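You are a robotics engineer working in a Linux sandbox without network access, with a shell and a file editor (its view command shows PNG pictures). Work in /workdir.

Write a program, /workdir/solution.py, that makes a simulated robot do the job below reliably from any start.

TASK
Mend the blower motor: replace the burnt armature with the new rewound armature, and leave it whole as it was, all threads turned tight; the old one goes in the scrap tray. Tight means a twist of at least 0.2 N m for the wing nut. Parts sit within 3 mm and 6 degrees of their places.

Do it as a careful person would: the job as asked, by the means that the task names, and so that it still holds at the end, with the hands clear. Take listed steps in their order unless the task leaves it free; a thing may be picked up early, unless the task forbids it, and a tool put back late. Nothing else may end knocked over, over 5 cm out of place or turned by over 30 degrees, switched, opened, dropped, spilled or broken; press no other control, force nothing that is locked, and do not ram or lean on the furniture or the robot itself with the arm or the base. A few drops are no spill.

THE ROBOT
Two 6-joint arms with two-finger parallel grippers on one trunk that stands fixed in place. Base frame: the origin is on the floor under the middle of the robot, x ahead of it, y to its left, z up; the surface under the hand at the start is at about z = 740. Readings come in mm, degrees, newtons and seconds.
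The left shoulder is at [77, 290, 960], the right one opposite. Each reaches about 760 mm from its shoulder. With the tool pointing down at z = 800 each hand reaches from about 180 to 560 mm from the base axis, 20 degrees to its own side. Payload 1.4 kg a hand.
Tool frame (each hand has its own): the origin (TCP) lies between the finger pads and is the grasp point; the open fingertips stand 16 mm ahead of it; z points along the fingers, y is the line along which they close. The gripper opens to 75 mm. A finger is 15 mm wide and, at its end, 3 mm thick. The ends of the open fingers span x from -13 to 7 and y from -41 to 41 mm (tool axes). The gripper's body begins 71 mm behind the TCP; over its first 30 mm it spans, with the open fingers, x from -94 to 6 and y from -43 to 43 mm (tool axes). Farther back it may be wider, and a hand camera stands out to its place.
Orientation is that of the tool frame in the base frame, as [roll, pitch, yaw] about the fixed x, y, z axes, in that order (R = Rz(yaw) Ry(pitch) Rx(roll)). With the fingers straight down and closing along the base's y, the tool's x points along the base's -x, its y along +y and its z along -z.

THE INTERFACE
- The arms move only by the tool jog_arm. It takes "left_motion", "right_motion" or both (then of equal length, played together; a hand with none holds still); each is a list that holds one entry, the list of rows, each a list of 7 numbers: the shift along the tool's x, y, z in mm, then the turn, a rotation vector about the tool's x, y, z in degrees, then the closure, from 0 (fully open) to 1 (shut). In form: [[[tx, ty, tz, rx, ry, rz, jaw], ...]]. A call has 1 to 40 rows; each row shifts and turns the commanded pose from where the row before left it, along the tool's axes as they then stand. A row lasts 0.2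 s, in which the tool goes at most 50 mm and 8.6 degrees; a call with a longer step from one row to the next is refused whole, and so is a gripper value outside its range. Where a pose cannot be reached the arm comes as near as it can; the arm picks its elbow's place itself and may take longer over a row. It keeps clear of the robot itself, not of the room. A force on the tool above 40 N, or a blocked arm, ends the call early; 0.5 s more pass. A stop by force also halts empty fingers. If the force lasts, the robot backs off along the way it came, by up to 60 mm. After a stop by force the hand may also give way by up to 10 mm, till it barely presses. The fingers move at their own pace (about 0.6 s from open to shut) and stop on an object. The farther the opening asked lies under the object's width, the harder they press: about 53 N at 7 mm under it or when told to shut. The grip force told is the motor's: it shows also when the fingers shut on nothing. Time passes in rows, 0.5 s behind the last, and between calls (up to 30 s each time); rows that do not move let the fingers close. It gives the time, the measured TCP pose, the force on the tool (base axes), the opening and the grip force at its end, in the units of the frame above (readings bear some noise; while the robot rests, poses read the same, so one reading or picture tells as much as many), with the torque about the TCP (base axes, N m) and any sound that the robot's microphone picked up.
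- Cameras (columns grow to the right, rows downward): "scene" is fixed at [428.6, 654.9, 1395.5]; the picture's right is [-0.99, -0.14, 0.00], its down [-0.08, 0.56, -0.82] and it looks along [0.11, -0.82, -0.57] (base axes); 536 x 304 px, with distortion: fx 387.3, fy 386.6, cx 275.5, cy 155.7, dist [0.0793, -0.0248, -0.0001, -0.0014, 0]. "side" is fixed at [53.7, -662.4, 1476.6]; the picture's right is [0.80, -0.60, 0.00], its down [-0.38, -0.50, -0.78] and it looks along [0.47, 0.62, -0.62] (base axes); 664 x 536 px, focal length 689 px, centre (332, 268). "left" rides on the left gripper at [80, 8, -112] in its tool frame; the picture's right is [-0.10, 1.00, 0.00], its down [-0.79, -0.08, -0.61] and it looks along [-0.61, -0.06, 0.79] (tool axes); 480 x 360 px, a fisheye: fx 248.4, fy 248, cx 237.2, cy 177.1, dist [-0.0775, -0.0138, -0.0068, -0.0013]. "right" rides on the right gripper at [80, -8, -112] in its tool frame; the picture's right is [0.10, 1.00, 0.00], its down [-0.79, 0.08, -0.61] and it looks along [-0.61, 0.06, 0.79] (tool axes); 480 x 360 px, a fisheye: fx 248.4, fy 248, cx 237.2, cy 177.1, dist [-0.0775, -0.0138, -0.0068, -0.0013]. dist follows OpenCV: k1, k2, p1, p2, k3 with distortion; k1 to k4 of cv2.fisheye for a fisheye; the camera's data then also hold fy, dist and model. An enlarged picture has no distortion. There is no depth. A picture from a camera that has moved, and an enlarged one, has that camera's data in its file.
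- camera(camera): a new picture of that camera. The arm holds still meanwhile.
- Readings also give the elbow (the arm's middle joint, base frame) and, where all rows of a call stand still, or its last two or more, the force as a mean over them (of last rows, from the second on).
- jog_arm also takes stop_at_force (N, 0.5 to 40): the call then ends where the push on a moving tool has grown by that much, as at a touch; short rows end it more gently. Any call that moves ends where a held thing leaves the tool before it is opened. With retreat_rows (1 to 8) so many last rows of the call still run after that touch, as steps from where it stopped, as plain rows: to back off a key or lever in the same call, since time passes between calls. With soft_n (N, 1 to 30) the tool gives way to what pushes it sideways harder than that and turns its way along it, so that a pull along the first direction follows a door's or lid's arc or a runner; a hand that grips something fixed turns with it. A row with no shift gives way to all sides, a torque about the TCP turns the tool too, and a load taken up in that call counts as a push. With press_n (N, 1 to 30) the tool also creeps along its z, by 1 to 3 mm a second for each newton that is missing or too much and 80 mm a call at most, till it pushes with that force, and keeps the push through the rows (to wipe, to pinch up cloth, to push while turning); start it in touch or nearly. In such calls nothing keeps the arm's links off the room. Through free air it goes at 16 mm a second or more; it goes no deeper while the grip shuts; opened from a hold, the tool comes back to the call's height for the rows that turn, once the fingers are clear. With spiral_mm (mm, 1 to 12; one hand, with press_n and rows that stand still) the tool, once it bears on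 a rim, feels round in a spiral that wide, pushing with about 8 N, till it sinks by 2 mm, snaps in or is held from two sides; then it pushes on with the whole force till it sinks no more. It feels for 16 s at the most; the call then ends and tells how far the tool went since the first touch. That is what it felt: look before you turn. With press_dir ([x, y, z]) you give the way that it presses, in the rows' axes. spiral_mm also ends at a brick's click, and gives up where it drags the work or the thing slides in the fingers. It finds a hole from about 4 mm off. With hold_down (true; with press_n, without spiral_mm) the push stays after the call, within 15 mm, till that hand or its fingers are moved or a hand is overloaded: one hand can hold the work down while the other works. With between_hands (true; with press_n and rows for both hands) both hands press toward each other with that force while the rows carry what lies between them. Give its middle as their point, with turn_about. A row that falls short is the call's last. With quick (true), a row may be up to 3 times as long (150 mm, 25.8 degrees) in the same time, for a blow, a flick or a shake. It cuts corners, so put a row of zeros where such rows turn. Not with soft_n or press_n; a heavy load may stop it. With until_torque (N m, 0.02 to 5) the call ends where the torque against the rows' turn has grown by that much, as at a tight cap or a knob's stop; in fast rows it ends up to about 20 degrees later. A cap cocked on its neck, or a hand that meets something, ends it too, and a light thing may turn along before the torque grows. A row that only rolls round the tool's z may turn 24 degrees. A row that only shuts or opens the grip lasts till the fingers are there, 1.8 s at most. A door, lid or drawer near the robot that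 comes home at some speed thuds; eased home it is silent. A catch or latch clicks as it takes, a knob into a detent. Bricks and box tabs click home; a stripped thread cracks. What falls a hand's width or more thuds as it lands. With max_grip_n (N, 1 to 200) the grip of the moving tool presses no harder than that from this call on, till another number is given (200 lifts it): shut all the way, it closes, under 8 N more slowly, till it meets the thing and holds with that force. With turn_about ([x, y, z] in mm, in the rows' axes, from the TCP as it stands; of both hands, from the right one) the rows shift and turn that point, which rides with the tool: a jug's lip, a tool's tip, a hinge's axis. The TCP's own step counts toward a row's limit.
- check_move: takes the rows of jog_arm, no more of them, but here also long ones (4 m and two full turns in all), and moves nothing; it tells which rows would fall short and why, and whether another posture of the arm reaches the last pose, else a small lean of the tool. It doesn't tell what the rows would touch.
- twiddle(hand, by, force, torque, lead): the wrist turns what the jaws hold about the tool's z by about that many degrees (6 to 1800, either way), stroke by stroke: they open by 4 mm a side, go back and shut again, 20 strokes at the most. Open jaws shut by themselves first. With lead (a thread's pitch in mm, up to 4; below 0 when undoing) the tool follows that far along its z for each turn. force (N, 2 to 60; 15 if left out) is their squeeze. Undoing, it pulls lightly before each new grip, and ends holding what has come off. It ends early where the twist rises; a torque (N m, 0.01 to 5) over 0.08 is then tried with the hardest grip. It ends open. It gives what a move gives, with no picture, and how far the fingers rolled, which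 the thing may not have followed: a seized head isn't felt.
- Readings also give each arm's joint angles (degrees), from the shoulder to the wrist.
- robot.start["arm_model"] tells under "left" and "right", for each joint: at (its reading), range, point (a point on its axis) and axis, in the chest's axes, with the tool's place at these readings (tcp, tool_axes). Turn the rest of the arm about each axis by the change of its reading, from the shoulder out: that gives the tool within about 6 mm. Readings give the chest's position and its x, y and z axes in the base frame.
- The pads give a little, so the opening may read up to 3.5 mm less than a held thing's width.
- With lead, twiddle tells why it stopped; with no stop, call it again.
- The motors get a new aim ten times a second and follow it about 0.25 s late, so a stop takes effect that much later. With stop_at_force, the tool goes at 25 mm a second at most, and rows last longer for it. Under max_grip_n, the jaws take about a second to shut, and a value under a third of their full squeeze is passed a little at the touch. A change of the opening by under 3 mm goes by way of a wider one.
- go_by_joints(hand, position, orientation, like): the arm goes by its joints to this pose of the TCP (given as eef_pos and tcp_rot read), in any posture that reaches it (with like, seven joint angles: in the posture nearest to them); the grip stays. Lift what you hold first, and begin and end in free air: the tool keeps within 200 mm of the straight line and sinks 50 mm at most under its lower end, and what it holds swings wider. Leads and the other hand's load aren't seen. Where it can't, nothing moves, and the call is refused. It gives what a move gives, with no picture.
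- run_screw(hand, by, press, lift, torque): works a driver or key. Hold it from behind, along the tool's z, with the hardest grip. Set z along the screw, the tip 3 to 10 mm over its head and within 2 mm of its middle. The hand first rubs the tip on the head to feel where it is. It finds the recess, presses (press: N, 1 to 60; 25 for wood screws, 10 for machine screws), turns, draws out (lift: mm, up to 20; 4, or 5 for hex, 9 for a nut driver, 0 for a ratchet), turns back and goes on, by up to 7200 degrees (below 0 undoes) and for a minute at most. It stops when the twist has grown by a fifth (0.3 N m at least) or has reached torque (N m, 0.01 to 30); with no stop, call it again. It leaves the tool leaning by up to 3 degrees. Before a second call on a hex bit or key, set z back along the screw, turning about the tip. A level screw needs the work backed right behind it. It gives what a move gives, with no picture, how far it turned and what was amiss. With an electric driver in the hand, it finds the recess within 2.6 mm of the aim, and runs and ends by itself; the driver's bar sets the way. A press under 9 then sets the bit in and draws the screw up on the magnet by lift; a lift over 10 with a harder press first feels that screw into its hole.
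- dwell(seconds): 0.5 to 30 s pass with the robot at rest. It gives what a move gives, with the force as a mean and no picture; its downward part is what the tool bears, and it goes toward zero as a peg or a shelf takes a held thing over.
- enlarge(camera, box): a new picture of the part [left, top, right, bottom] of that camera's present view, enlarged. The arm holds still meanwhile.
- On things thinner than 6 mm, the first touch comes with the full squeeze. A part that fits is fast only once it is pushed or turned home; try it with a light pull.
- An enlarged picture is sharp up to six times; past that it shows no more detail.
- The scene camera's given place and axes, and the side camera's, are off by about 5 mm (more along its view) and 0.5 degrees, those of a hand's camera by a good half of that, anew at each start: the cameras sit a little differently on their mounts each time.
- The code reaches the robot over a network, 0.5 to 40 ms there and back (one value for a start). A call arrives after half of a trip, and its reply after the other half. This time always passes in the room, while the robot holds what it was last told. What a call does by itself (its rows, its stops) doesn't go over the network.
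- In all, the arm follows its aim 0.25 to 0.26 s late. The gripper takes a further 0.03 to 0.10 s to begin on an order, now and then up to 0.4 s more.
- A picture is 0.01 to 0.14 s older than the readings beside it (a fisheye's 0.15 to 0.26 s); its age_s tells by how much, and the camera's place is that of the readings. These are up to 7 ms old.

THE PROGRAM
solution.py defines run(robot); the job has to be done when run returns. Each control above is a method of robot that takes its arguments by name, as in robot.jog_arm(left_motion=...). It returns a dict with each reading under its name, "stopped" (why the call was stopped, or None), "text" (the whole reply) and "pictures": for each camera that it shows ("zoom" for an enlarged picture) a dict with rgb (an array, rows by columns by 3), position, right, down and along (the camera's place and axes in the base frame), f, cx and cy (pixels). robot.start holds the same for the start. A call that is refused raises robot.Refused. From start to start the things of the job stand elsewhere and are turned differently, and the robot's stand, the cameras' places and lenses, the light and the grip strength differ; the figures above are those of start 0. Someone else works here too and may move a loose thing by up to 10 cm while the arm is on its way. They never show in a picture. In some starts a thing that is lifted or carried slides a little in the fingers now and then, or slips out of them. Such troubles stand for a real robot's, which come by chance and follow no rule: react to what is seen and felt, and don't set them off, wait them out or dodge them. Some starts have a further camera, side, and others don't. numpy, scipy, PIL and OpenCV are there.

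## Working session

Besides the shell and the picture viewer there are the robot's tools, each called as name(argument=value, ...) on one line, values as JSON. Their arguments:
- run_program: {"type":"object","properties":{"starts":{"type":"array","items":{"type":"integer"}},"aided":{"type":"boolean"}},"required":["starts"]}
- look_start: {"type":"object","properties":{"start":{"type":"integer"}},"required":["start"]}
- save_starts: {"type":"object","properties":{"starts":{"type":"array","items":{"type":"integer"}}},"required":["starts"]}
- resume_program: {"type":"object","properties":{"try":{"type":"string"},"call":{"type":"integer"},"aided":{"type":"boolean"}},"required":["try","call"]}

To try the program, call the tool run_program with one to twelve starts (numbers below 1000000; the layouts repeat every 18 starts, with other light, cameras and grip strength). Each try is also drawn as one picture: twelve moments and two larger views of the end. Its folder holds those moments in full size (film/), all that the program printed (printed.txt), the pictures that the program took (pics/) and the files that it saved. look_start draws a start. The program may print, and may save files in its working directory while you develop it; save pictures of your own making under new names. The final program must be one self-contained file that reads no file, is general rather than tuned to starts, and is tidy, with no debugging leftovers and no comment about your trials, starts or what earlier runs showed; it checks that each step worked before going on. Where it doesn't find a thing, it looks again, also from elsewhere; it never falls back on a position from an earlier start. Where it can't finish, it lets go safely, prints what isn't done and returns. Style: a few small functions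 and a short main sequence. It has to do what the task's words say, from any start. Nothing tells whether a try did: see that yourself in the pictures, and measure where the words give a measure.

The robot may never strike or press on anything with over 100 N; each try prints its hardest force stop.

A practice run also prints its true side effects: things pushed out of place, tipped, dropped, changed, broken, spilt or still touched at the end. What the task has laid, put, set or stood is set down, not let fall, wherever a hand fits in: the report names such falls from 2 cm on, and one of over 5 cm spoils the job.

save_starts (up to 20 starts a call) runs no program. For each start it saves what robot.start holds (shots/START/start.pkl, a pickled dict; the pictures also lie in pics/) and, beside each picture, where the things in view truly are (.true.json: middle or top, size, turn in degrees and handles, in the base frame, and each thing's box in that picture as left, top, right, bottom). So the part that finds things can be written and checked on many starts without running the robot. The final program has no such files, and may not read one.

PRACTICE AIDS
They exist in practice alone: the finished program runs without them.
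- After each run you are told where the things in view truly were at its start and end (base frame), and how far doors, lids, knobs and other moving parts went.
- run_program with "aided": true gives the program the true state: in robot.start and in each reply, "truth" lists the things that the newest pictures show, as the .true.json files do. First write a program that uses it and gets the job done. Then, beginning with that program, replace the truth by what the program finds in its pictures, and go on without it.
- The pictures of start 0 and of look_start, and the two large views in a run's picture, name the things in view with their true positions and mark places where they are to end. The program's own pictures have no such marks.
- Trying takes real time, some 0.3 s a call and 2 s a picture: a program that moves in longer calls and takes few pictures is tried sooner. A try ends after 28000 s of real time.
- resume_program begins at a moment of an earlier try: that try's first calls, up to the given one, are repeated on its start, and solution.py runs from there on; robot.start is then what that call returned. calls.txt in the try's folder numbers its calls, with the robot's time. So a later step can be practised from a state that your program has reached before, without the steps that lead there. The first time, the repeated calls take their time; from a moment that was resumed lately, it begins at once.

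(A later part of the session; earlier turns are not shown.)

```bash
cd /workdir; ls; wc -l src/*.py dev/*.py; cat src/a_frames.py src/b_shapes.py
```

```text
__pycache__
build.sh
dev
my
pics
runs
shots
solution.py
src
src_v1
start0
   61 src/a_frames.py
  140 src/b_shapes.py
  102 src/c_vision.py
  147 src/d_arm.py
  123 src/e_bench.py
  134 src/f_handle.py
  114 src/g_nuts.py
   18 dev/an3.py
   36 dev/base.py
   31 dev/bundle.py
   52 dev/dbg.py
   45 dev/dry.py
   12 dev/err1.py
   16 dev/err2.py
   24 dev/err3.py
   22 dev/err4.py
   31 dev/err5.py
   13 dev/fing0.py
   31 dev/fing1.py
   12 dev/fric.py
   24 dev/geo0.py
   18 dev/geo1.py
   17 dev/geo2.py
   37 dev/geo3.py
   41 dev/kin.py
   20 dev/off.py
   17 dev/sheet.py
   19 dev/t1.py
  126 dev/vis0.py
   21 dev/x1.py
   16 dev/x2.py
   17 dev/x3.py
   22 dev/x4.py
   72 dev/x5.py
   51 dev/x6.py
   54 dev/x7.py
   23 dev/x8.py
   47 dev/x9.py
 1806 total
from functools import cache, cached_property

import cv2
import numpy as np
from scipy.ndimage import minimum_filter1d
from scipy.spatial import ConvexHull
from scipy.spatial.transform import Rotation

inv, norm = np.linalg.inv, np.linalg.norm
TABLE = 740.0


class Trouble(Exception):
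    """A step did not work."""


# ---------------------------------------------------------------- poses (mm, degrees; all take stacks)

def frame(shift=(0, 0, 0), turn=(0, 0, 0)):
    """The pose with this position and rotation vector."""
    shift, turn = np.broadcast_arrays(np.array(shift, float), np.array(turn, float))
    T = np.zeros(shift.shape[:-1] + (4, 4))
    rotation = Rotation.from_rotvec(np.radians(turn).reshape(-1, 3))
    T[..., :3, :3] = rotation.as_matrix().reshape(shift.shape + (3,))
    T[..., :3, 3], T[..., 3, 3] = shift, 1
    return T


def from_axes(axes):
    return frame(turn=Rotation.from_matrix(np.transpose(axes)).as_rotvec(degrees=True))


def spin(angle):
    return frame(turn=np.multiply.outer(angle, (0, 0, 1)))


def up(height):
    return frame(np.multiply.outer(height, (0, 0, 1)))


def apply(T, points):
    return points @ T[..., :3, :3].swapaxes(-1, -2) + T[..., None, :3, 3]


def gap(A, B):
    """The shift and turn, in base axes, that lead from pose A to pose B."""
    shift = B[..., :3, 3] - A[..., :3, 3]
    R = (B[..., :3, :3] @ A[..., :3, :3].swapaxes(-1, -2)).reshape(-1, 3, 3)
    return np.concatenate([shift, np.degrees(Rotation.from_matrix(R).as_rotvec()).reshape(shift.shape)], -1)


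def moved(T, step):
    """Pose T after a shift and a turn about its own origin, both in base axes."""
    out = frame(turn=step[..., 3:]) @ T
    out[..., :3, 3] = T[..., :3, 3] + step[..., :3]
    return out


def pointing(point, yaw, lean):
    """A tool pose with the fingers down, their tips swung towards the direction yaw by lean."""
    return frame(point) @ spin(yaw) @ frame(turn=np.multiply.outer(180 - np.asarray(lean), (0, 1, 0)))


# ---------------------------------------------------------------- solids

def rod(radius, low, high, x=0, y=0, top=None, sides=32):
    angle = (np.arange(sides) + .5) * 2 * np.pi / sides
    return np.vstack([np.c_[x + r * np.cos(angle), y + r * np.sin(angle), np.full(sides, z)]
                      for r, z in ((radius, low), (top or radius, high))])


def block(xs, ys, zs):
    return np.array([(x, y, z) for x in xs for y in ys for z in zs], float)


class Shape:
    """A solid of convex pieces, each given as (stuff, corners). Stuff "vague" hides things but shows no edges."""

    def __init__(self, *pieces):
        self.stuff = np.array([stuff for stuff, _ in pieces])
        self.corners = np.vstack([corners for _, corners in pieces])
        self.middle = (self.corners.min(0) + self.corners.max(0)) / 2
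        self.planes, self.bounds, self.faces, edges = [], [], [], []
        for i, (stuff, corners) in enumerate(pieces):
            hull = ConvexHull(corners)
            self.faces.extend(corners[hull.simplices])
            self.planes.append(np.unique(hull.equations.round(5), axis=0))
            self.bounds.append((corners.min(0), corners.max(0)))
            normals = hull.equations[:, :3]
            for (face, j), other in np.ndenumerate(hull.neighbors):
                if other > face and normals[face] @ normals[other] < .9999:
                    edges.append([*corners[np.delete(hull.simplices[face], j)], normals[face], normals[other], [i] * 3])
        self.starts, self.ends, self.left, self.right, piece = np.array(edges).swapaxes(0, 1)
        self.piece = piece[:, 0].astype(int)

    @cached_property
    def surface(self):
        """Points all over the faces."""
        mix = np.array([(i, j, 16 - i - j) for i in range(17) for j in range(17 - i)]) / 16
        points = (mix @ np.array(self.faces)).reshape(-1, 3)
        cells = points // (norm(np.ptp(points, axis=0)) / 16)
        return np.vstack([self.corners[::1 + len(self.corners) // 130], points[np.unique(cells, axis=0, return_index=True)[1]]])

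    def hides(self, eye, points, swell=None):
        """Which points lie behind this solid, seen from eye."""
        hidden = np.zeros(len(points), bool)
        for i, planes in enumerate(self.planes):
            rate = (points - eye) @ planes[:, :3].T
            meet = ((-.15 if swell is None else swell[:, i, None]) - planes @ np.r_[eye, 1]) / (rate + 1e-12)
            hidden |= np.where(rate < 0, meet, 0).max(1) < np.minimum(np.where(rate > 0, meet, 1).min(1), 1)
        return hidden

    def outline(self, eye, spacing):
        """Points along the edges that eye sees, and the edges' directions there."""
        left, right = (((eye - self.starts) * n).sum(1) > 0 for n in (self.left, self.right))
        sharp = (self.left * self.right).sum(1) < .8
        edge = np.flatnonzero(((left != right) | left & sharp) & (self.stuff[self.piece] != "vague"))
        lengths = np.cumsum(norm(self.ends[edge] - self.starts[edge], axis=1))
        along = np.arange(spacing / 2, lengths[-1], spacing)
        k = np.searchsorted(lengths, along)
        ways = self.ends[edge[k]] - self.starts[edge[k]]
        ways /= norm(ways, axis=1)[:, None]
        points, own = self.ends[edge[k]] - (lengths[k] - along)[:, None] * ways, self.piece[edge[k], None]
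        seamless = (own != np.arange(len(self.stuff))) & (self.stuff[own] == self.stuff)
        seen = ~self.hides(eye, points, np.where(seamless, .1, -.15))
        return points[seen], ways[seen]

    def distance(self, points):
        """How far the points lie outside, up to FAR."""
        out = np.full(points.shape[:-1], FAR)
        close = (abs(points - self.middle) < np.ptp(self.corners, axis=0) / 2 + FAR).all(-1)
        points, least = points[close], out[close]
        for planes, (low, high) in zip(self.planes, self.bounds):
            near = ((points > low - FAR) & (points < high + FAR)).all(-1)
            least[near] = np.minimum(least[near], (points[near] @ planes[:, :3].T + planes[:, 3]).max(1))
        out[close] = least
        return out


FAR = 40.0
SIDES = (-1, 1)
STUD_Y, BRIDGE_Z, NUT_Z, STUD_TOP, BEARING_Z = 46, 91, 99, 107.5, 10
STATOR = Shape(
    ("blue", block((-49.5, 49.5), (-74.5, 74.5), (0, 7))), ("label", block((-47.9, -34), (-35, 35), (6, 7.3))),
    ("olive", rod(30.7, 7, 56.5, sides=48)), ("dark", rod(28.4, 55, 56.8, sides=48)),
    *[("steel", rod(6.5, 7, BRIDGE_Z, y=STUD_Y * s)) for s in SIDES],
    *[("steel", rod(3, BRIDGE_Z, STUD_TOP, y=STUD_Y * s)) for s in SIDES],
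    *[("olive", block((-9, 9), (27 * s, 54 * s), (51.7, 56.2))) for s in SIDES],
    *[("steel", rod(4.45, 7, 9.7, 38.3 * s, 63 * t, sides=6)) for s in SIDES for t in SIDES])
BRIDGE = Shape(
    ("grey", block((-10.6, 10.6), (-46, 46), (0, 8))), ("grey", rod(15.1, 0, 8)), ("brass", rod(10.9, 8, 15.5)),
    *[("grey", rod(11.4, 0, 8, y=STUD_Y * s)) for s in SIDES],
    *[("dark", block((-6.6, 6.6), (17 * s, 34 * s), (-16, 0))) for s in SIDES])
WING = [(3.2, 1), (11.7, 5.1), (15.6, 10.5), (15.6, 16.7), (11, 17.5), (3.2, 4.2)]
NUT = Shape(("brass", rod(7.1, 0, 8.5)),
            *[("brass", np.array([(r * s, y, z) for r, z in WING for y in (-1.64, 1.64)])) for s in SIDES])
ARMATURE = Shape(
    ("steel", rod(4, 0, 111.3)), ("core", rod(22.3, 18, 49.3, sides=48)), ("copper", rod(13.6, 55, 75.8)),
    ("white", rod(7.2, 75.8, 79.4)), ("vague", rod(21.5, 49.3, 61, top=17)), ("vague", rod(14, 10, 18, top=20)))
REST = Shape(("wood", block((-30, 30), (-75, 75), (0, 8))),
             *[("disc", rod(24.5, 8, 18, y=45 * s, sides=48)) for s in SIDES],
             *[("hole", rod(6, 17, 18.2, y=45 * s)) for s in SIDES])
TRAY = Shape(("red", block((-54, 54), (-79, 79), (0, 4))),
             *[("red", block((52 * s, 55 * s), (-80, 80), (0, 30))) for s in SIDES],
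             *[("red", block((-55, 55), (77 * s, 80 * s), (0, 30))) for s in SIDES])
LEAFLET = Shape(("card", np.array([(x + t, y, z) for x, z in ((-96, 0), (94, 265)) for y in (-210, 210) for t in (0, 2)])))
PALM = Shape(("vague", block((-94, 8), (-55, 55), (-120, -56))))
WRIST = Shape(("vague", rod(60, -270, -120, x=-45, sides=8)), ("vague", block((0, 105), (-28, 28), (-138, -102))))


@cache
def fingers(opening):
    levels = [(16, -.3, 2.75), (-9.4, .67, 7.34), (-60, 4.1, 28.7)]
    return Shape(*[("rubber", np.array([
        (x, s * (opening / 2 + y), z) for z, inner, outer in pair
        for x, y in ((6.5, inner), (6.5, outer), (.9 * z - 20.2, inner), (.9 * z - 20.2, inner + 2))]))
        for s in SIDES for pair in (levels[:2], levels[1:])],
        *[("vague", np.vstack([block((-96, -60), (s * opening / 2, s * (opening / 2 + 28)), (-75, -50)),
                               block((-32, -28), (s * (opening / 2 + 1), s * (opening / 2 + 4)), (-12,))])) for s in SIDES])


class Thing:
    """A solid and where it is believed to be: by itself, or riding on a base (another thing or an arm)."""

    def __init__(self, name, shape, place=None, base=None):
        self.name, self.shape, self.place, self.base = name, shape, place, base

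    @property
    def pose(self):
        return self.base.pose @ self.place if self.base else self.place

    def put(self, pose, base=None):
        self.place, self.base = inv(base.pose) @ pose if base else pose, base

    @property
    def middle(self):
        return apply(self.pose, self.shape.middle[None])[0]

    @property
    def corners(self):
        return apply(self.pose, self.shape.corners)
```

```bash
cd /workdir; cat src/c_vision.py src/d_arm.py
```

```text
# ---------------------------------------------------------------- fitting solids to the edges in a picture

class Picture:
    """An enlarged (so undistorted) picture, taken from the camera pose eye."""

    def __init__(self, data, eye):
        self.rgb, self.eye = np.asarray(data["rgb"]), eye
        self.focal, self.centre = data["f"], np.array([data["cx"], data["cy"]]) - .5
        self.size = np.array(self.rgb.shape[1::-1])
        self.smooth = cv2.GaussianBlur(np.sqrt(self.rgb.astype(np.float32) + 8), (0, 0), .8)

    def project(self, points):
        p = (points - self.eye[:3, 3]) @ self.eye[:3, :3]
        return p[..., :2] / np.maximum(p[..., 2:], 1e-3) * self.focal + self.centre

    def shows(self, points, others):
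        pixels = self.project(points)
        seen = ((pixels > 3) & (pixels < self.size - 4)).all(1)
        for other in others:
            back = inv(other.pose)
            seen[seen] = ~other.shape.hides((back @ self.eye)[:3, 3], apply(back, points[seen]))
        return seen

    def outline(self, shape, pose, others, spacing=4):
        """Edge points of a solid that should show, their pixels and the edges' normals there."""
        eye = (inv(pose) @ self.eye)[:3, 3]
        points, ways = shape.outline(eye, spacing * norm(eye - shape.middle) / self.focal)
        points, ways = apply(pose, points), ways @ pose[:3, :3].T
        seen = self.shows(points, others)
        pixels = self.project(points[seen])
        normals = (self.project(points[seen] + .1 * ways[seen]) - pixels) @ [[0, 1], [-1, 0]]
        return points[seen], pixels, normals / (norm(normals, axis=1)[:, None] + 1e-12)

    def edge_near(self, pixels, normals, reach):
        """How far along each normal the likeliest edge lies, and how clear it is (0 to 1)."""
        steps = np.arange(-reach - 2, reach + 3)
        line = pixels[:, None] + steps[:, None] * normals[:, None]
        beside = (normals @ [[0, 1], [-1, 0]])[:, None]
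        colour = sum(cv2.remap(self.smooth, (line + k * beside).astype(np.float32), None, cv2.INTER_LINEAR,
                               borderMode=cv2.BORDER_REPLICATE) for k in (-1.5, 0, 1.5)) / 3
        slope = norm(colour[:, 2:] - colour[:, :-2], axis=2)
        peak = (slope[:, 1:-1] >= slope[:, 2:]) & (slope[:, 1:-1] > slope[:, :-2])
        best = (np.sqrt(slope[:, 1:-1]) * np.exp(-(steps[2:-2] / reach) ** 2) * peak).argmax(1)
        a, b, c = (slope[np.arange(len(best)), best + k] for k in range(3))
        offset = best - reach + np.clip(.5 * (a - c) / (a - 2 * b + c - 1e-9), -1, 1)
        return offset, np.clip((b - .25) / .6, 0, 1) * peak.any(1)

    @cached_property
    def edge_distances(self):
        """For each of twelve directions, the distance of every pixel to an edge that runs so."""
        gx, gy = cv2.Sobel(self.smooth, -1, 1, 0), cv2.Sobel(self.smooth, -1, 0, 1)
        xx, xy, yy = (gx * gx).sum(2), (gx * gy).sum(2), (gy * gy).sum(2)
        angle, strength = np.arctan2(2 * xy, xx - yy) / 2, 125 * np.sqrt(xx + yy)
        edges = cv2.Canny(*((strength * f(angle)).astype(np.int16) for f in (np.cos, np.sin)), 200, 400, L2gradient=True)
        return np.array([cv2.distanceTransform(np.uint8((edges == 0) | (np.cos(2 * angle - k * np.pi / 6) < .86)),
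                                               cv2.DIST_L2, 3) for k in range(12)])


def spread(*sigmas, axes=np.eye(4)):
    """The covariance of a shift and a turn with these spreads along the axes of a pose."""
    R = np.kron(np.eye(2), axes[:3, :3])
    return R @ np.diag(np.square(sigmas)) @ R.T


def about(pivot, step):
    """The motion that turns about the point pivot, then shifts."""
    return frame(pivot + step[..., :3], step[..., 3:]) @ frame(-pivot)


def search(picture, shape, pose, others, cov, pivot):
    """The step, drawn from cov, that lays the outline best on the picture's edges."""
    rng = np.random.default_rng(0)
    points, _, normals = (a[::1 + len(a) // 200] for a in picture.outline(shape, pose, others, 5))
    way = np.round(np.arctan2(normals[:, 1], normals[:, 0]) * 12 / np.pi).astype(int) % 12
    root = np.linalg.cholesky(cov).T
    draws = rng.normal(size=(2400, 6))
    for level, blur in enumerate((12, 9, 6, 4, 3, 2.5, 2)):
        pixels = np.clip(picture.project(apply(about(pivot, draws @ root), points)).round(), 0, picture.size - 1).astype(int)
        near = 1 / (1 + (picture.edge_distances[way, pixels[..., 1], pixels[..., 0]] / blur) ** 2)
        best = draws[np.argsort(.001 * (draws ** 2).sum(1) * len(points) - near.sum(1))[:30]]
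        draws = np.vstack([best, np.repeat(best, 30, 0) + rng.normal(size=(900, 6)) * .35 * .7 ** level])
    return best[0] @ root


def fit(picture, shape, pose, others, cov, pivot):
    """The step about pivot that brings a solid onto its edges; the share of edges met; the step's information."""
    step = search(picture, shape, pose, others, cov, pivot)
    for reach in (8, 8, 6, 4, 4, 3, 3):
        points, pixels, normals = picture.outline(shape, about(pivot, step) @ pose, others)
        if len(points) < 30:
            return step, 0, None
        offset, clear = picture.edge_near(pixels, normals, reach)
        nudged = picture.project(apply(about(pivot + step[:3], np.eye(6) * .01), points))
        J = ((nudged - pixels) * normals).sum(2).T / .01
        change = np.zeros(6)
        for _ in range(6):
            weighed = J.T * clear / (1 + ((offset - J @ change) * 5 / reach) ** 2) / 3
            change = np.linalg.solve(weighed @ J + inv(cov), weighed @ offset - inv(cov) @ step)
        step = gap(np.eye(4), moved(frame(step[:3], step[3:]), change))
    return step, np.mean(clear * (abs(offset - J @ change) < 1.5)), weighed @ J


# ---------------------------------------------------------------- the arms

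class Arm:
    """One arm. Joint angles q are those of the readings; true(q) tells where the tool then really is."""
    JOINTS = [0, 1, 3, 4, 5, 6]
    MID = np.array([25, 45, 60, 60, 90, 0.])
    # How far a command has to lead each joint before friction lets it move.
    STICK = np.array([.15, .65, .45, .4, .27, .33])
    # Spread of the reading errors: pose in base axes, pose in tool axes, joint offsets, sag per N m.
    DOUBT = np.r_[5, 5, 5, 2, 2, 2, 2, 2, 2, 1, 1, 1, [2] * 6, 0, .2, .2, .5, .5, .5]

    def __init__(self, robot, side):
        self.robot, self.side, self.outward = robot, side, 1 if side == "left" else -1
        start = robot.start
        model = start["arm_model"][side]
        chest = frame(start["chest position"]) @ from_axes(start["chest axes"])
        self.zero, self.range, points, axes = (np.array(model[k])[self.JOINTS] for k in ("at", "range", "point", "axis"))
        self.range[2, 0] = 20
        self.points, self.axes = apply(chest, points), axes @ chest[:3, :3].T / norm(axes, axis=1)[:, None]
        self.tool = chest @ frame(model["tcp"]) @ from_axes(model["tool_axes"])
        self.errors, self.load = np.zeros(len(self.DOUBT)), None
        self.read(start)
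        self.command, self.bias, self.jaw = self.chain(self.q)[0], np.zeros(6), min(self.opening, 75)
        self.lens = lens = start["pictures"][side]
        self.mount = inv(self.pose) @ frame(lens["position"]) @ from_axes([lens[k] for k in ("right", "down", "along")])
        self.looked_from, self.knows_mount = self.q, False

    def chain(self, q):
        """Tool pose, Jacobian and weight torques of the faultless arm."""
        turns = frame(turn=(q - self.zero)[..., None] * self.axes)
        turns[..., :3, 3] = self.points - (turns[..., :3, :3] @ self.points[..., None])[..., 0]
        for j in range(1, 6):
            turns[..., j, :, :] = turns[..., j - 1, :, :] @ turns[..., j, :, :]
        T = turns[..., 5, :, :] @ self.tool
        points = (turns[..., :3, :3] @ self.points[..., None])[..., 0] + turns[..., :3, 3]
        axes = (turns[..., :3, :3] @ self.axes[..., None])[..., 0]
        J = np.concatenate([np.radians(np.cross(axes, T[..., None, :3, 3] - points)), axes], -1).swapaxes(-1, -2)
        masses = ((points[..., 2:3, :], 2), (points[..., 3:4, :], 3), (apply(T, np.array([[-45, 0, -140.]])), 6))
        torque = sum((np.cross(at - points, (0, 0, -.01)) * axes).sum(-1) * (np.arange(6) < n) for at, n in masses)
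        return T, J, torque

    def true(self, q, torque=None):
        e = self.errors
        bent = q + e[12:18] + e[18:24] * (self.chain(q)[2] if torque is None else torque)
        return moved(self.chain(bent)[0] @ frame(e[6:9], e[9:12]), e[:6])

    @property
    def pose(self):
        return self.true(self.q)

    @property
    def sensitivity(self):
        """How the true pose changes with the reading errors."""
        T, J, torque = self.chain(self.q)
        return np.hstack([np.eye(6), np.kron(np.eye(2), T[:3, :3]), J, J * torque])

    def solve(self, T):
        """Joint angles that bring the tool truly to T, or near; and how far inside their range they lie (-1: short)."""
        q = np.broadcast_to(self.MID, T.shape[:-2] + (6,))
        weight = np.array([1, 1, 1, 4, 4, 4])
        for _ in range(12):
            _, J, torque = self.chain(q)
            J, miss = J * weight[:, None], gap(self.true(q, torque), T) * weight
            step = np.linalg.solve(J.swapaxes(-1, -2) @ J + .01 * np.eye(6), J.swapaxes(-1, -2) @ miss[..., None])[..., 0]
            q = np.clip(q + step / np.maximum(1, abs(step).max(-1, keepdims=True) / 30), *(self.range + [1, -1]).T)
        return q, np.where(norm(miss, axis=-1) < 1, abs(q[..., None] - self.range).min((-1, -2)), -1)

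    def trace(self, poses):
        path, ease = self.solve(poses)
        if np.min(ease) < 0:
            raise Trouble(f"the {self.side} arm cannot follow a path")
        return path

    def line(self, T, mm=20, degrees=6):
        """Joint angles along the straight line to T, a row apart."""
        start = self.pose
        step = gap(start, T)
        rows = int(max(norm(step[:3]) / mm, norm(step[3:]) / degrees)) + 1
        return self.trace(moved(start, np.outer(np.arange(1, rows + 1) / rows, step)))

    def read(self, reply):
        value = lambda name: reply[f"{self.side}_{name}"]
        self.reply, self.opening, self.twist = reply, value("opening"), value("ft_torque")[2]
        T = frame(value("eef_pos"), Rotation.from_euler("xyz", value("tcp_rot"), degrees=True).as_rotvec(degrees=True))
        q = np.array(value("joint angles"))[self.JOINTS]
        near, J, _ = self.chain(q)
        self.q = q + np.linalg.solve(J.T @ J + np.eye(6), J.T @ gap(near, T))

    def send(self, commands, jaw=None, **options):
        """Play the commanded joint angles, a row each where that is allowed; then set the fingers."""
        rows = []
        for T in self.chain(np.array(commands))[0]:
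            step = gap(self.command, T)
            parts = int(max(norm(step[:3]) / 49, norm(step[3:]) / (25 if options.get("quick") else 8.5))) + 1
            for _ in range(parts):
                before, self.command = self.command, moved(self.command, step / parts)
                rows.append([*gap(np.eye(4), inv(before) @ self.command).tolist(), 1 - self.jaw / 75])
        if jaw is not None:
            self.jaw = jaw
            rows.append([0] * 6 + [1 - jaw / 75])
        for i in range(0, len(rows), 40):
            self.read(self.robot.jog_arm(**{self.side + "_motion": [rows[i:i + 40]]}, **options))
            if self.reply["stopped"]:
                self.command, self.bias = self.chain(self.q)[0], np.zeros(6)
                break

    def follow(self, path, jaw=None, free=True, relax=True, **options):
        """Lead the joints along a path; in free air, learn from where they stop."""
        steps = np.diff(np.vstack([self.q, path]), axis=0)
        ways = np.zeros_like(steps)
        for i, step in enumerate(steps):
            ways[i] = np.where(abs(step) > .02, np.sign(step), ways[i - 1] * (i > 0))
        commands = path + self.bias + ways * self.STICK
        self.send([*commands, commands[-1]] + [path[-1] + self.bias] * relax, jaw, **options)
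        if free and not self.reply["stopped"]:
            self.bias += np.clip(path[-1] - self.q, -.5, .5) * .5 * abs(ways[-1])

    def settle(self, T, within=1.0, tries=6):
        """Bring the tool to T through free air."""
        q, bias = self.trace(T), self.bias.copy()
        lever = norm(self.chain(q)[1][:3], axis=0) + 1
        for _ in range(tries):
            if norm(gap(self.pose, T) * [1, 1, .6, .7, .7, .7]) < within:
                return
            self.follow(np.where(abs(q - self.q) * lever > .3 * within, q, self.q)[None])
        self.bias = (self.bias + bias) / 2

    def grip(self, opening):
        self.send([self.q + self.bias], opening)

    @property
    def hand(self):
        return [Thing("fingers", fingers(round(self.opening)), self.pose), Thing("palm", PALM, self.pose)]

    def look(self, points, margin=10):
        """An enlarged picture of the points from the hand's camera."""
        eye, lens = self.pose @ self.mount, self.lens
        seen = apply(inv(eye), points)
        radius = norm(seen[:, :2], axis=1)[:, None] + 1e-9
        angle = np.minimum(np.arctan2(radius, seen[:, 2:]), 1.1)
        pixels = np.clip(seen[:, :2] / radius * angle * (1 + lens["dist"][0] * angle ** 2) * lens["f"], -165, 165)
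        half = np.clip(np.ptp(pixels, axis=0).max() / 2 + margin, 35, 165)
        middle = np.clip((pixels.min(0) + pixels.max(0)) / 2, half - 165, 165 - half) + [lens["cx"], lens["cy"]]
        box = np.clip(np.r_[middle - half, middle + half].round(), 0, np.tile(np.shape(lens["rgb"])[1::-1], 2))
        return Picture(self.robot.enlarge(camera=self.side, box=box.astype(int).tolist())["pictures"]["zoom"], eye)
```

```bash
cd /workdir; cat src/e_bench.py src/f_handle.py
```

```text
# ---------------------------------------------------------------- what is where

STANDING = spread(12, 12, .3, .1, .1, 6)
WANDER = spread(.4, .4, .4, .1, .1, .1)
GOOD_FIT = .55


class Bench:
    """The things on the table and the arms. One Kalman filter places both from what the hands' cameras see."""

    def __init__(self, robot):
        self.arms = [Arm(robot, "left"), Arm(robot, "right")]
        self.motor, self.rest, self.tray = Thing("motor", STATOR), Thing("rest", REST), Thing("scrap tray", TRAY)
        self.leaflet, self.new = Thing("leaflet", LEAFLET), Thing("new armature", ARMATURE)
        self.old = Thing("burnt armature", ARMATURE, up(BEARING_Z), self.motor)
        self.bridge = Thing("brush bridge", BRIDGE, up(BRIDGE_Z), self.motor)
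        self.nuts = [Thing("wing nut", NUT, frame((0, STUD_Y * s, NUT_Z), (0, 0, 90)), self.motor) for s in SIDES]
        self.things = [self.motor, self.rest, self.tray, self.leaflet, self.new, self.old, self.bridge, *self.nuts]
        sizes = [len(Arm.DOUBT)] * 2 + [6] * len(self.things)
        self.slots = {owner: slice(end - size, end) for owner, size, end in zip(self.arms + self.things, sizes, np.cumsum(sizes))}
        self.cov = np.diag(np.r_[Arm.DOUBT, Arm.DOUBT, np.zeros(6 * len(self.things))] ** 2)

    def others(self, *but):
        return [thing for thing in self.things if thing.place is not None and thing not in but]

    def stand(self, thing, pose, doubt=STANDING):
        """Note that a thing now stands by itself, about there."""
        thing.put(pose)
        slot = self.slots[thing]
        self.cov[slot], self.cov[:, slot] = 0, 0
        self.cov[slot, slot] = doubt

    def look(self, arm, *things, margin=10):
        first = slice(self.slots[arm].start, self.slots[arm].start + 6)
        self.cov[first, first] += WANDER * min(1 + norm(arm.q - arm.looked_from) / 15, 6)
        arm.looked_from = arm.q
        return arm.look(np.vstack([thing.corners for thing in things]), margin)

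    def link(self, arm, thing):
        """How the thing's seen place about the TCP depends on all errors."""
        H = np.zeros((6, len(self.cov)))
        H[:, self.slots[arm]], H[:, self.slots[thing]] = -arm.sensitivity, np.eye(6)
        H[:3, self.slots[thing]][:, 3:] = np.radians(np.cross(np.eye(3), arm.pose[:3, 3] - thing.pose[:3, 3])).T
        return H

    def sight(self, arm, thing, picture):
        """Fit a thing that stands by itself, and correct all beliefs by it. Tells whether it was there."""
        H = self.link(arm, thing)
        doubt = H @ self.cov @ H.T
        step, score, info = fit(picture, thing.shape, thing.pose, self.others(thing) + arm.hand, 4 * doubt, arm.pose[:3, 3])
        note("sight", thing.name, step, round(score, 2), np.sqrt(np.diag(doubt)))
        if score < GOOD_FIT:
            snap("miss", picture, self.others(), arm.hand)
            return False
        gain = self.cov @ H.T @ inv(doubt + .3 * inv(info + 1e-4 * np.eye(6)))
        self.cov -= gain @ H @ self.cov
        self.cov = (self.cov + self.cov.T) / 2
        for owner, slot in self.slots.items():
            if owner in self.arms:
                owner.errors += gain[slot] @ step
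            elif owner.place is not None and not owner.base:
                owner.place = moved(owner.place, gain[slot] @ step)
        picture.eye = arm.pose @ arm.mount
        return True

    def refine(self, arm, thing, picture, doubt, pivot=None):
        """Fit a thing that rides on a base. Tells whether it was there."""
        pivot = thing.pose[:3, 3] if pivot is None else pivot
        step, score, _ = fit(picture, thing.shape, thing.pose, self.others(thing) + arm.hand, doubt, pivot)
        if score >= GOOD_FIT:
            thing.put(about(pivot, step) @ thing.pose, thing.base)
        note("refine", thing.name, step, round(score, 2), "place", gap(np.eye(4), thing.place))
        snap("refine", picture, self.others(), arm.hand)
        return score >= GOOD_FIT

    def calibrate(self, arm):
        """Find how the hand's camera sits, from where it sees the fingers."""
        tips, palm = arm.hand
        picture = arm.look(apply(arm.pose, block((-25, 7), (-48, 48), (-25, 16))))
        step, score, _ = fit(picture, tips.shape, tips.pose, [palm], spread(3, 3, 3, .3, .3, .3), tips.pose[:3, 3])
        note("mount", arm.side, step, score)
        if score > .7:
            arm.mount, arm.knows_mount = inv(moved(tips.pose, step)) @ picture.eye, True

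    def clearance(self, points, *but):
        """How far each set of points keeps from the table and from the things."""
        least = np.minimum(points[..., 2] - TABLE, FAR)
        for thing in self.others(*but):
            berth = 15 if thing.shape in (ARMATURE, LEAFLET) and not thing.base else 0
            least = np.minimum(least, thing.shape.distance(apply(inv(thing.pose), points)) - berth)
        return least.min(-1)

    def room(self, tools, opening, load=None, hold=None, but=()):
        """The clearance of a hand, and of the load that it holds so, at these tool poses."""
        points = [shape.surface for shape in (fingers(round(opening)), PALM, WRIST)]
        if load:
            points.append(apply(load.place if hold is None else hold, load.shape.surface))
        return self.clearance(apply(tools, np.vstack(points)), load, *but)

    def travel(self, arm, T):
        """Take the hand, and its load, to T: up, across and down, as high as it takes to keep clear of things."""
        arm.trace(T)
        ends = np.array([arm.pose, T])
        best = (-np.inf, None)
        for level in ends[:, 2, 3].min() + np.array([0, 30, 60, 90, 130, 180]):
            going, coming = (arm.solve(up(np.arange(0, max(level - end[2, 3], 0) + 1, 10)) @ end)[0] for end in ends)
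            across = np.linspace(going[-1], coming[-1], int(norm(going[-1] - coming[-1]) / 2) + 2)
            legs = [going[1:], across[1:], coming[::-1][1:]]
            tools = arm.true(np.vstack([arm.q, *legs]))
            room = self.room(tools, arm.opening, arm.load)
            needed = (room[[0, -1]] - 2 + .1 * norm(tools[:, None, :3, 3] - ends[:, :3, 3], axis=2)).min(1).clip(max=20)
            best = max(best, ((room - needed).min(), legs), key=lambda way: way[0])
            if best[0] >= 0:
                break
        note("travel", arm.side, T[:3, 3], "level", round(level), "spare", best[0].round(1), room[[0, -1]])
        if best[0] < -8:
            raise Trouble("no clear way")
        for leg in filter(len, best[1]):
            arm.follow(leg[::-3][::-1])
            if arm.reply["stopped"]:
                raise Trouble(arm.reply["stopped"])


# ---------------------------------------------------------------- picking up and putting down

def grips(point, pad, yaws, leans):
    """Tool poses, in a thing's frame, that bring the tool's point pad to the thing's point."""
    yaws, leans = (a.ravel() for a in np.meshgrid(yaws, leans))
    return pointing(point, yaws, leans) @ frame(np.negative(pad))


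AROUND = np.arange(0, 360, 15)
TIP_PAD, TIP_Z, HUB_PAD, HUB_Z = (-1.5, 0, 9), 13.5, (2.5, 0, 13), 7.5
# For each shape: the grips, their width, how wide the fingers open for them.
GRIPS = {ARMATURE: (grips((0, 0, 97), (0, 0, 9), AROUND, np.arange(10, 91, 10)), 8, 36),
         BRIDGE: (grips((0, 0, 13.5), (2, 0, 13.5), AROUND, np.arange(5, 41, 5)), 21.8, 40),
         NUT: (grips((0, 0, TIP_Z), TIP_PAD, (90, -90), np.arange(-30, 66, 5)), 31, 48)}
BACK = frame((0, 0, -45))


def rise(bench, thing, pose):
    """How far a thing has to rise from a pose to be clear of all else."""
    heights = np.arange(10, 121, 5)
    room = bench.clearance(apply(up(heights) @ pose, thing.shape.surface), thing)
    return heights[np.argmax(room >= min(12, room.max()))]


def ease_at(bench, arm, thing, poses, grip):
    """How easily the arm brings the thing, gripped so, to or from each of the poses."""
    tools = poses @ grip
    height = rise(bench, thing, poses.reshape(-1, 4, 4)[0])
    return arm.solve(np.array([tools, tools @ BACK, up(height) @ tools]))[1].min(0).clip(max=30)


def hand_fits(bench, thing, tool):
    return bench.room(tool @ frame(np.outer(np.linspace(0, 1, 4), BACK[:3, 3])), GRIPS[thing.shape][2], but=[thing]).min() > 0


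def plan(bench, thing, targets):
    """An arm and a grip that can take the thing to one of the targets, or None."""
    options = []
    for arm in bench.arms:
        every = GRIPS[thing.shape][0]
        taking = ease_at(bench, arm, thing, thing.pose, every)
        every, taking = every[taking > 5], taking[taking > 5]
        if len(every):
            giving = ease_at(bench, arm, thing, targets[:, None], every)
            merit = np.minimum(taking, giving) - 12 * (1 + every[:, 2, 2]) - 6 * (1 + (thing.pose @ every)[:, 0, 0])
            options += [(merit[i, j], arm, every[j], targets[i]) for i, j in np.argwhere(giving > 5)]
    for merit, arm, grip, target in sorted(options, key=lambda option: -option[0])[:300]:
        if hand_fits(bench, thing, thing.pose @ grip) and hand_fits(bench, thing, target @ grip):
            note("plan", thing.name, arm.side, round(merit), "lean", np.degrees(np.arccos(-grip[2, 2])).round())
            return arm, grip


def see(bench, arm, thing):
    """Look at a thing that stands on the table or sits in another."""
    picture = bench.look(arm, thing, thing.base or thing, margin=15)
    if not bench.sight(arm, thing.base or thing, picture):
        raise Trouble(f"the {(thing.base or thing).name} is not where it was")
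    if thing.base and not bench.refine(arm, thing, picture, spread(.7, .7, 1.5, 1.5, 1.5, 10)):
        raise Trouble(f"the {thing.name} is not in the {thing.base.name}")
    if not thing.base: snap("see", picture, bench.others(), arm.hand)


def check_hold(bench, arm, picture=None, slack=1):
    """Find how the load sits in the fingers."""
    thing = arm.load
    picture = picture or bench.look(arm, thing)
    if arm.opening < 2 or not bench.refine(arm, thing, picture, slack ** 2 * spread(2, .5, 2, 1, 3, 2, axes=arm.pose), arm.pose[:3, 3]):
        raise Trouble(f"the {thing.name} is not in the hand")


def lift(bench, arm):
    thing = arm.load
    top = up(rise(bench, thing, thing.pose)) @ arm.pose
    arm.follow(arm.line(top, 6), free=False)
    arm.settle(top, 4, 3)
    state(arm, "lifted", top)
    check_hold(bench, arm)


def pick(bench, arm, thing, grip):
    _, width, opening = GRIPS[thing.shape]
    arm.grip(opening)
    bench.travel(arm, thing.pose @ grip @ BACK)
    see(bench, arm, thing)
    arm.follow(arm.line(thing.pose @ grip @ up(-8), 10))
    see(bench, arm, thing)
    arm.settle(thing.pose @ grip, 1.2)
    state(arm, "at grip", thing.pose @ grip)
    arm.grip(0)
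    state(arm, "shut", thing.pose @ grip)
    if abs(arm.opening - width) > 3.5:
        raise Trouble(f"missed the {thing.name}")
    thing.put(thing.pose, arm)
    arm.load = thing
    lift(bench, arm)


def let_go(bench, arm, base=None):
    thing, arm.load = arm.load, None
    if base:
        thing.put(thing.pose, base)
    arm.grip(GRIPS[thing.shape][2])
    state(arm, "opened")


def lower(bench, arm, base, places, stages=()):
    """Bring the load down to the handiest of the places (in the base's frame), aiming anew at each stage's height."""
    thing = arm.load
    targets = base.pose @ places
    eases = ease_at(bench, arm, thing, targets, inv(thing.place)) - .02 * norm(gap(thing.pose, targets)[:, 3:], axis=1)
    place = next((places[i] for i in np.argsort(-eases) if eases[i] > 0 and hand_fits(bench, thing, targets[i] @ inv(thing.place))), None)
    if place is None:
        raise Trouble(f"no way to put the {thing.name} down")
    tool = lambda height: up(height) @ base.pose @ place @ inv(thing.place)
    top = max(rise(bench, thing, base.pose @ place), 20)
    bench.travel(arm, tool(top))
    for height, within in ((top, None), *stages):
        if within:
            arm.follow(arm.line(tool(height), 5))
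        for _ in range(4):
            picture = bench.look(arm, thing, base)
            if not bench.sight(arm, base, picture):
                raise Trouble(f"the {base.name} is not where it was")
            check_hold(bench, arm, picture)
            miss = gap(up(height) @ base.pose @ place, thing.pose)
            note("  stage", height, miss)
            if not within or norm(miss * [1, 1, .3, .5, .5, .5]) < within:
                break
            arm.settle(tool(height), .8 * within)
    arm.follow(arm.line(tool(-3), 3), free=False, relax=False)
    state(arm, "down", tool(0))
    return place
```

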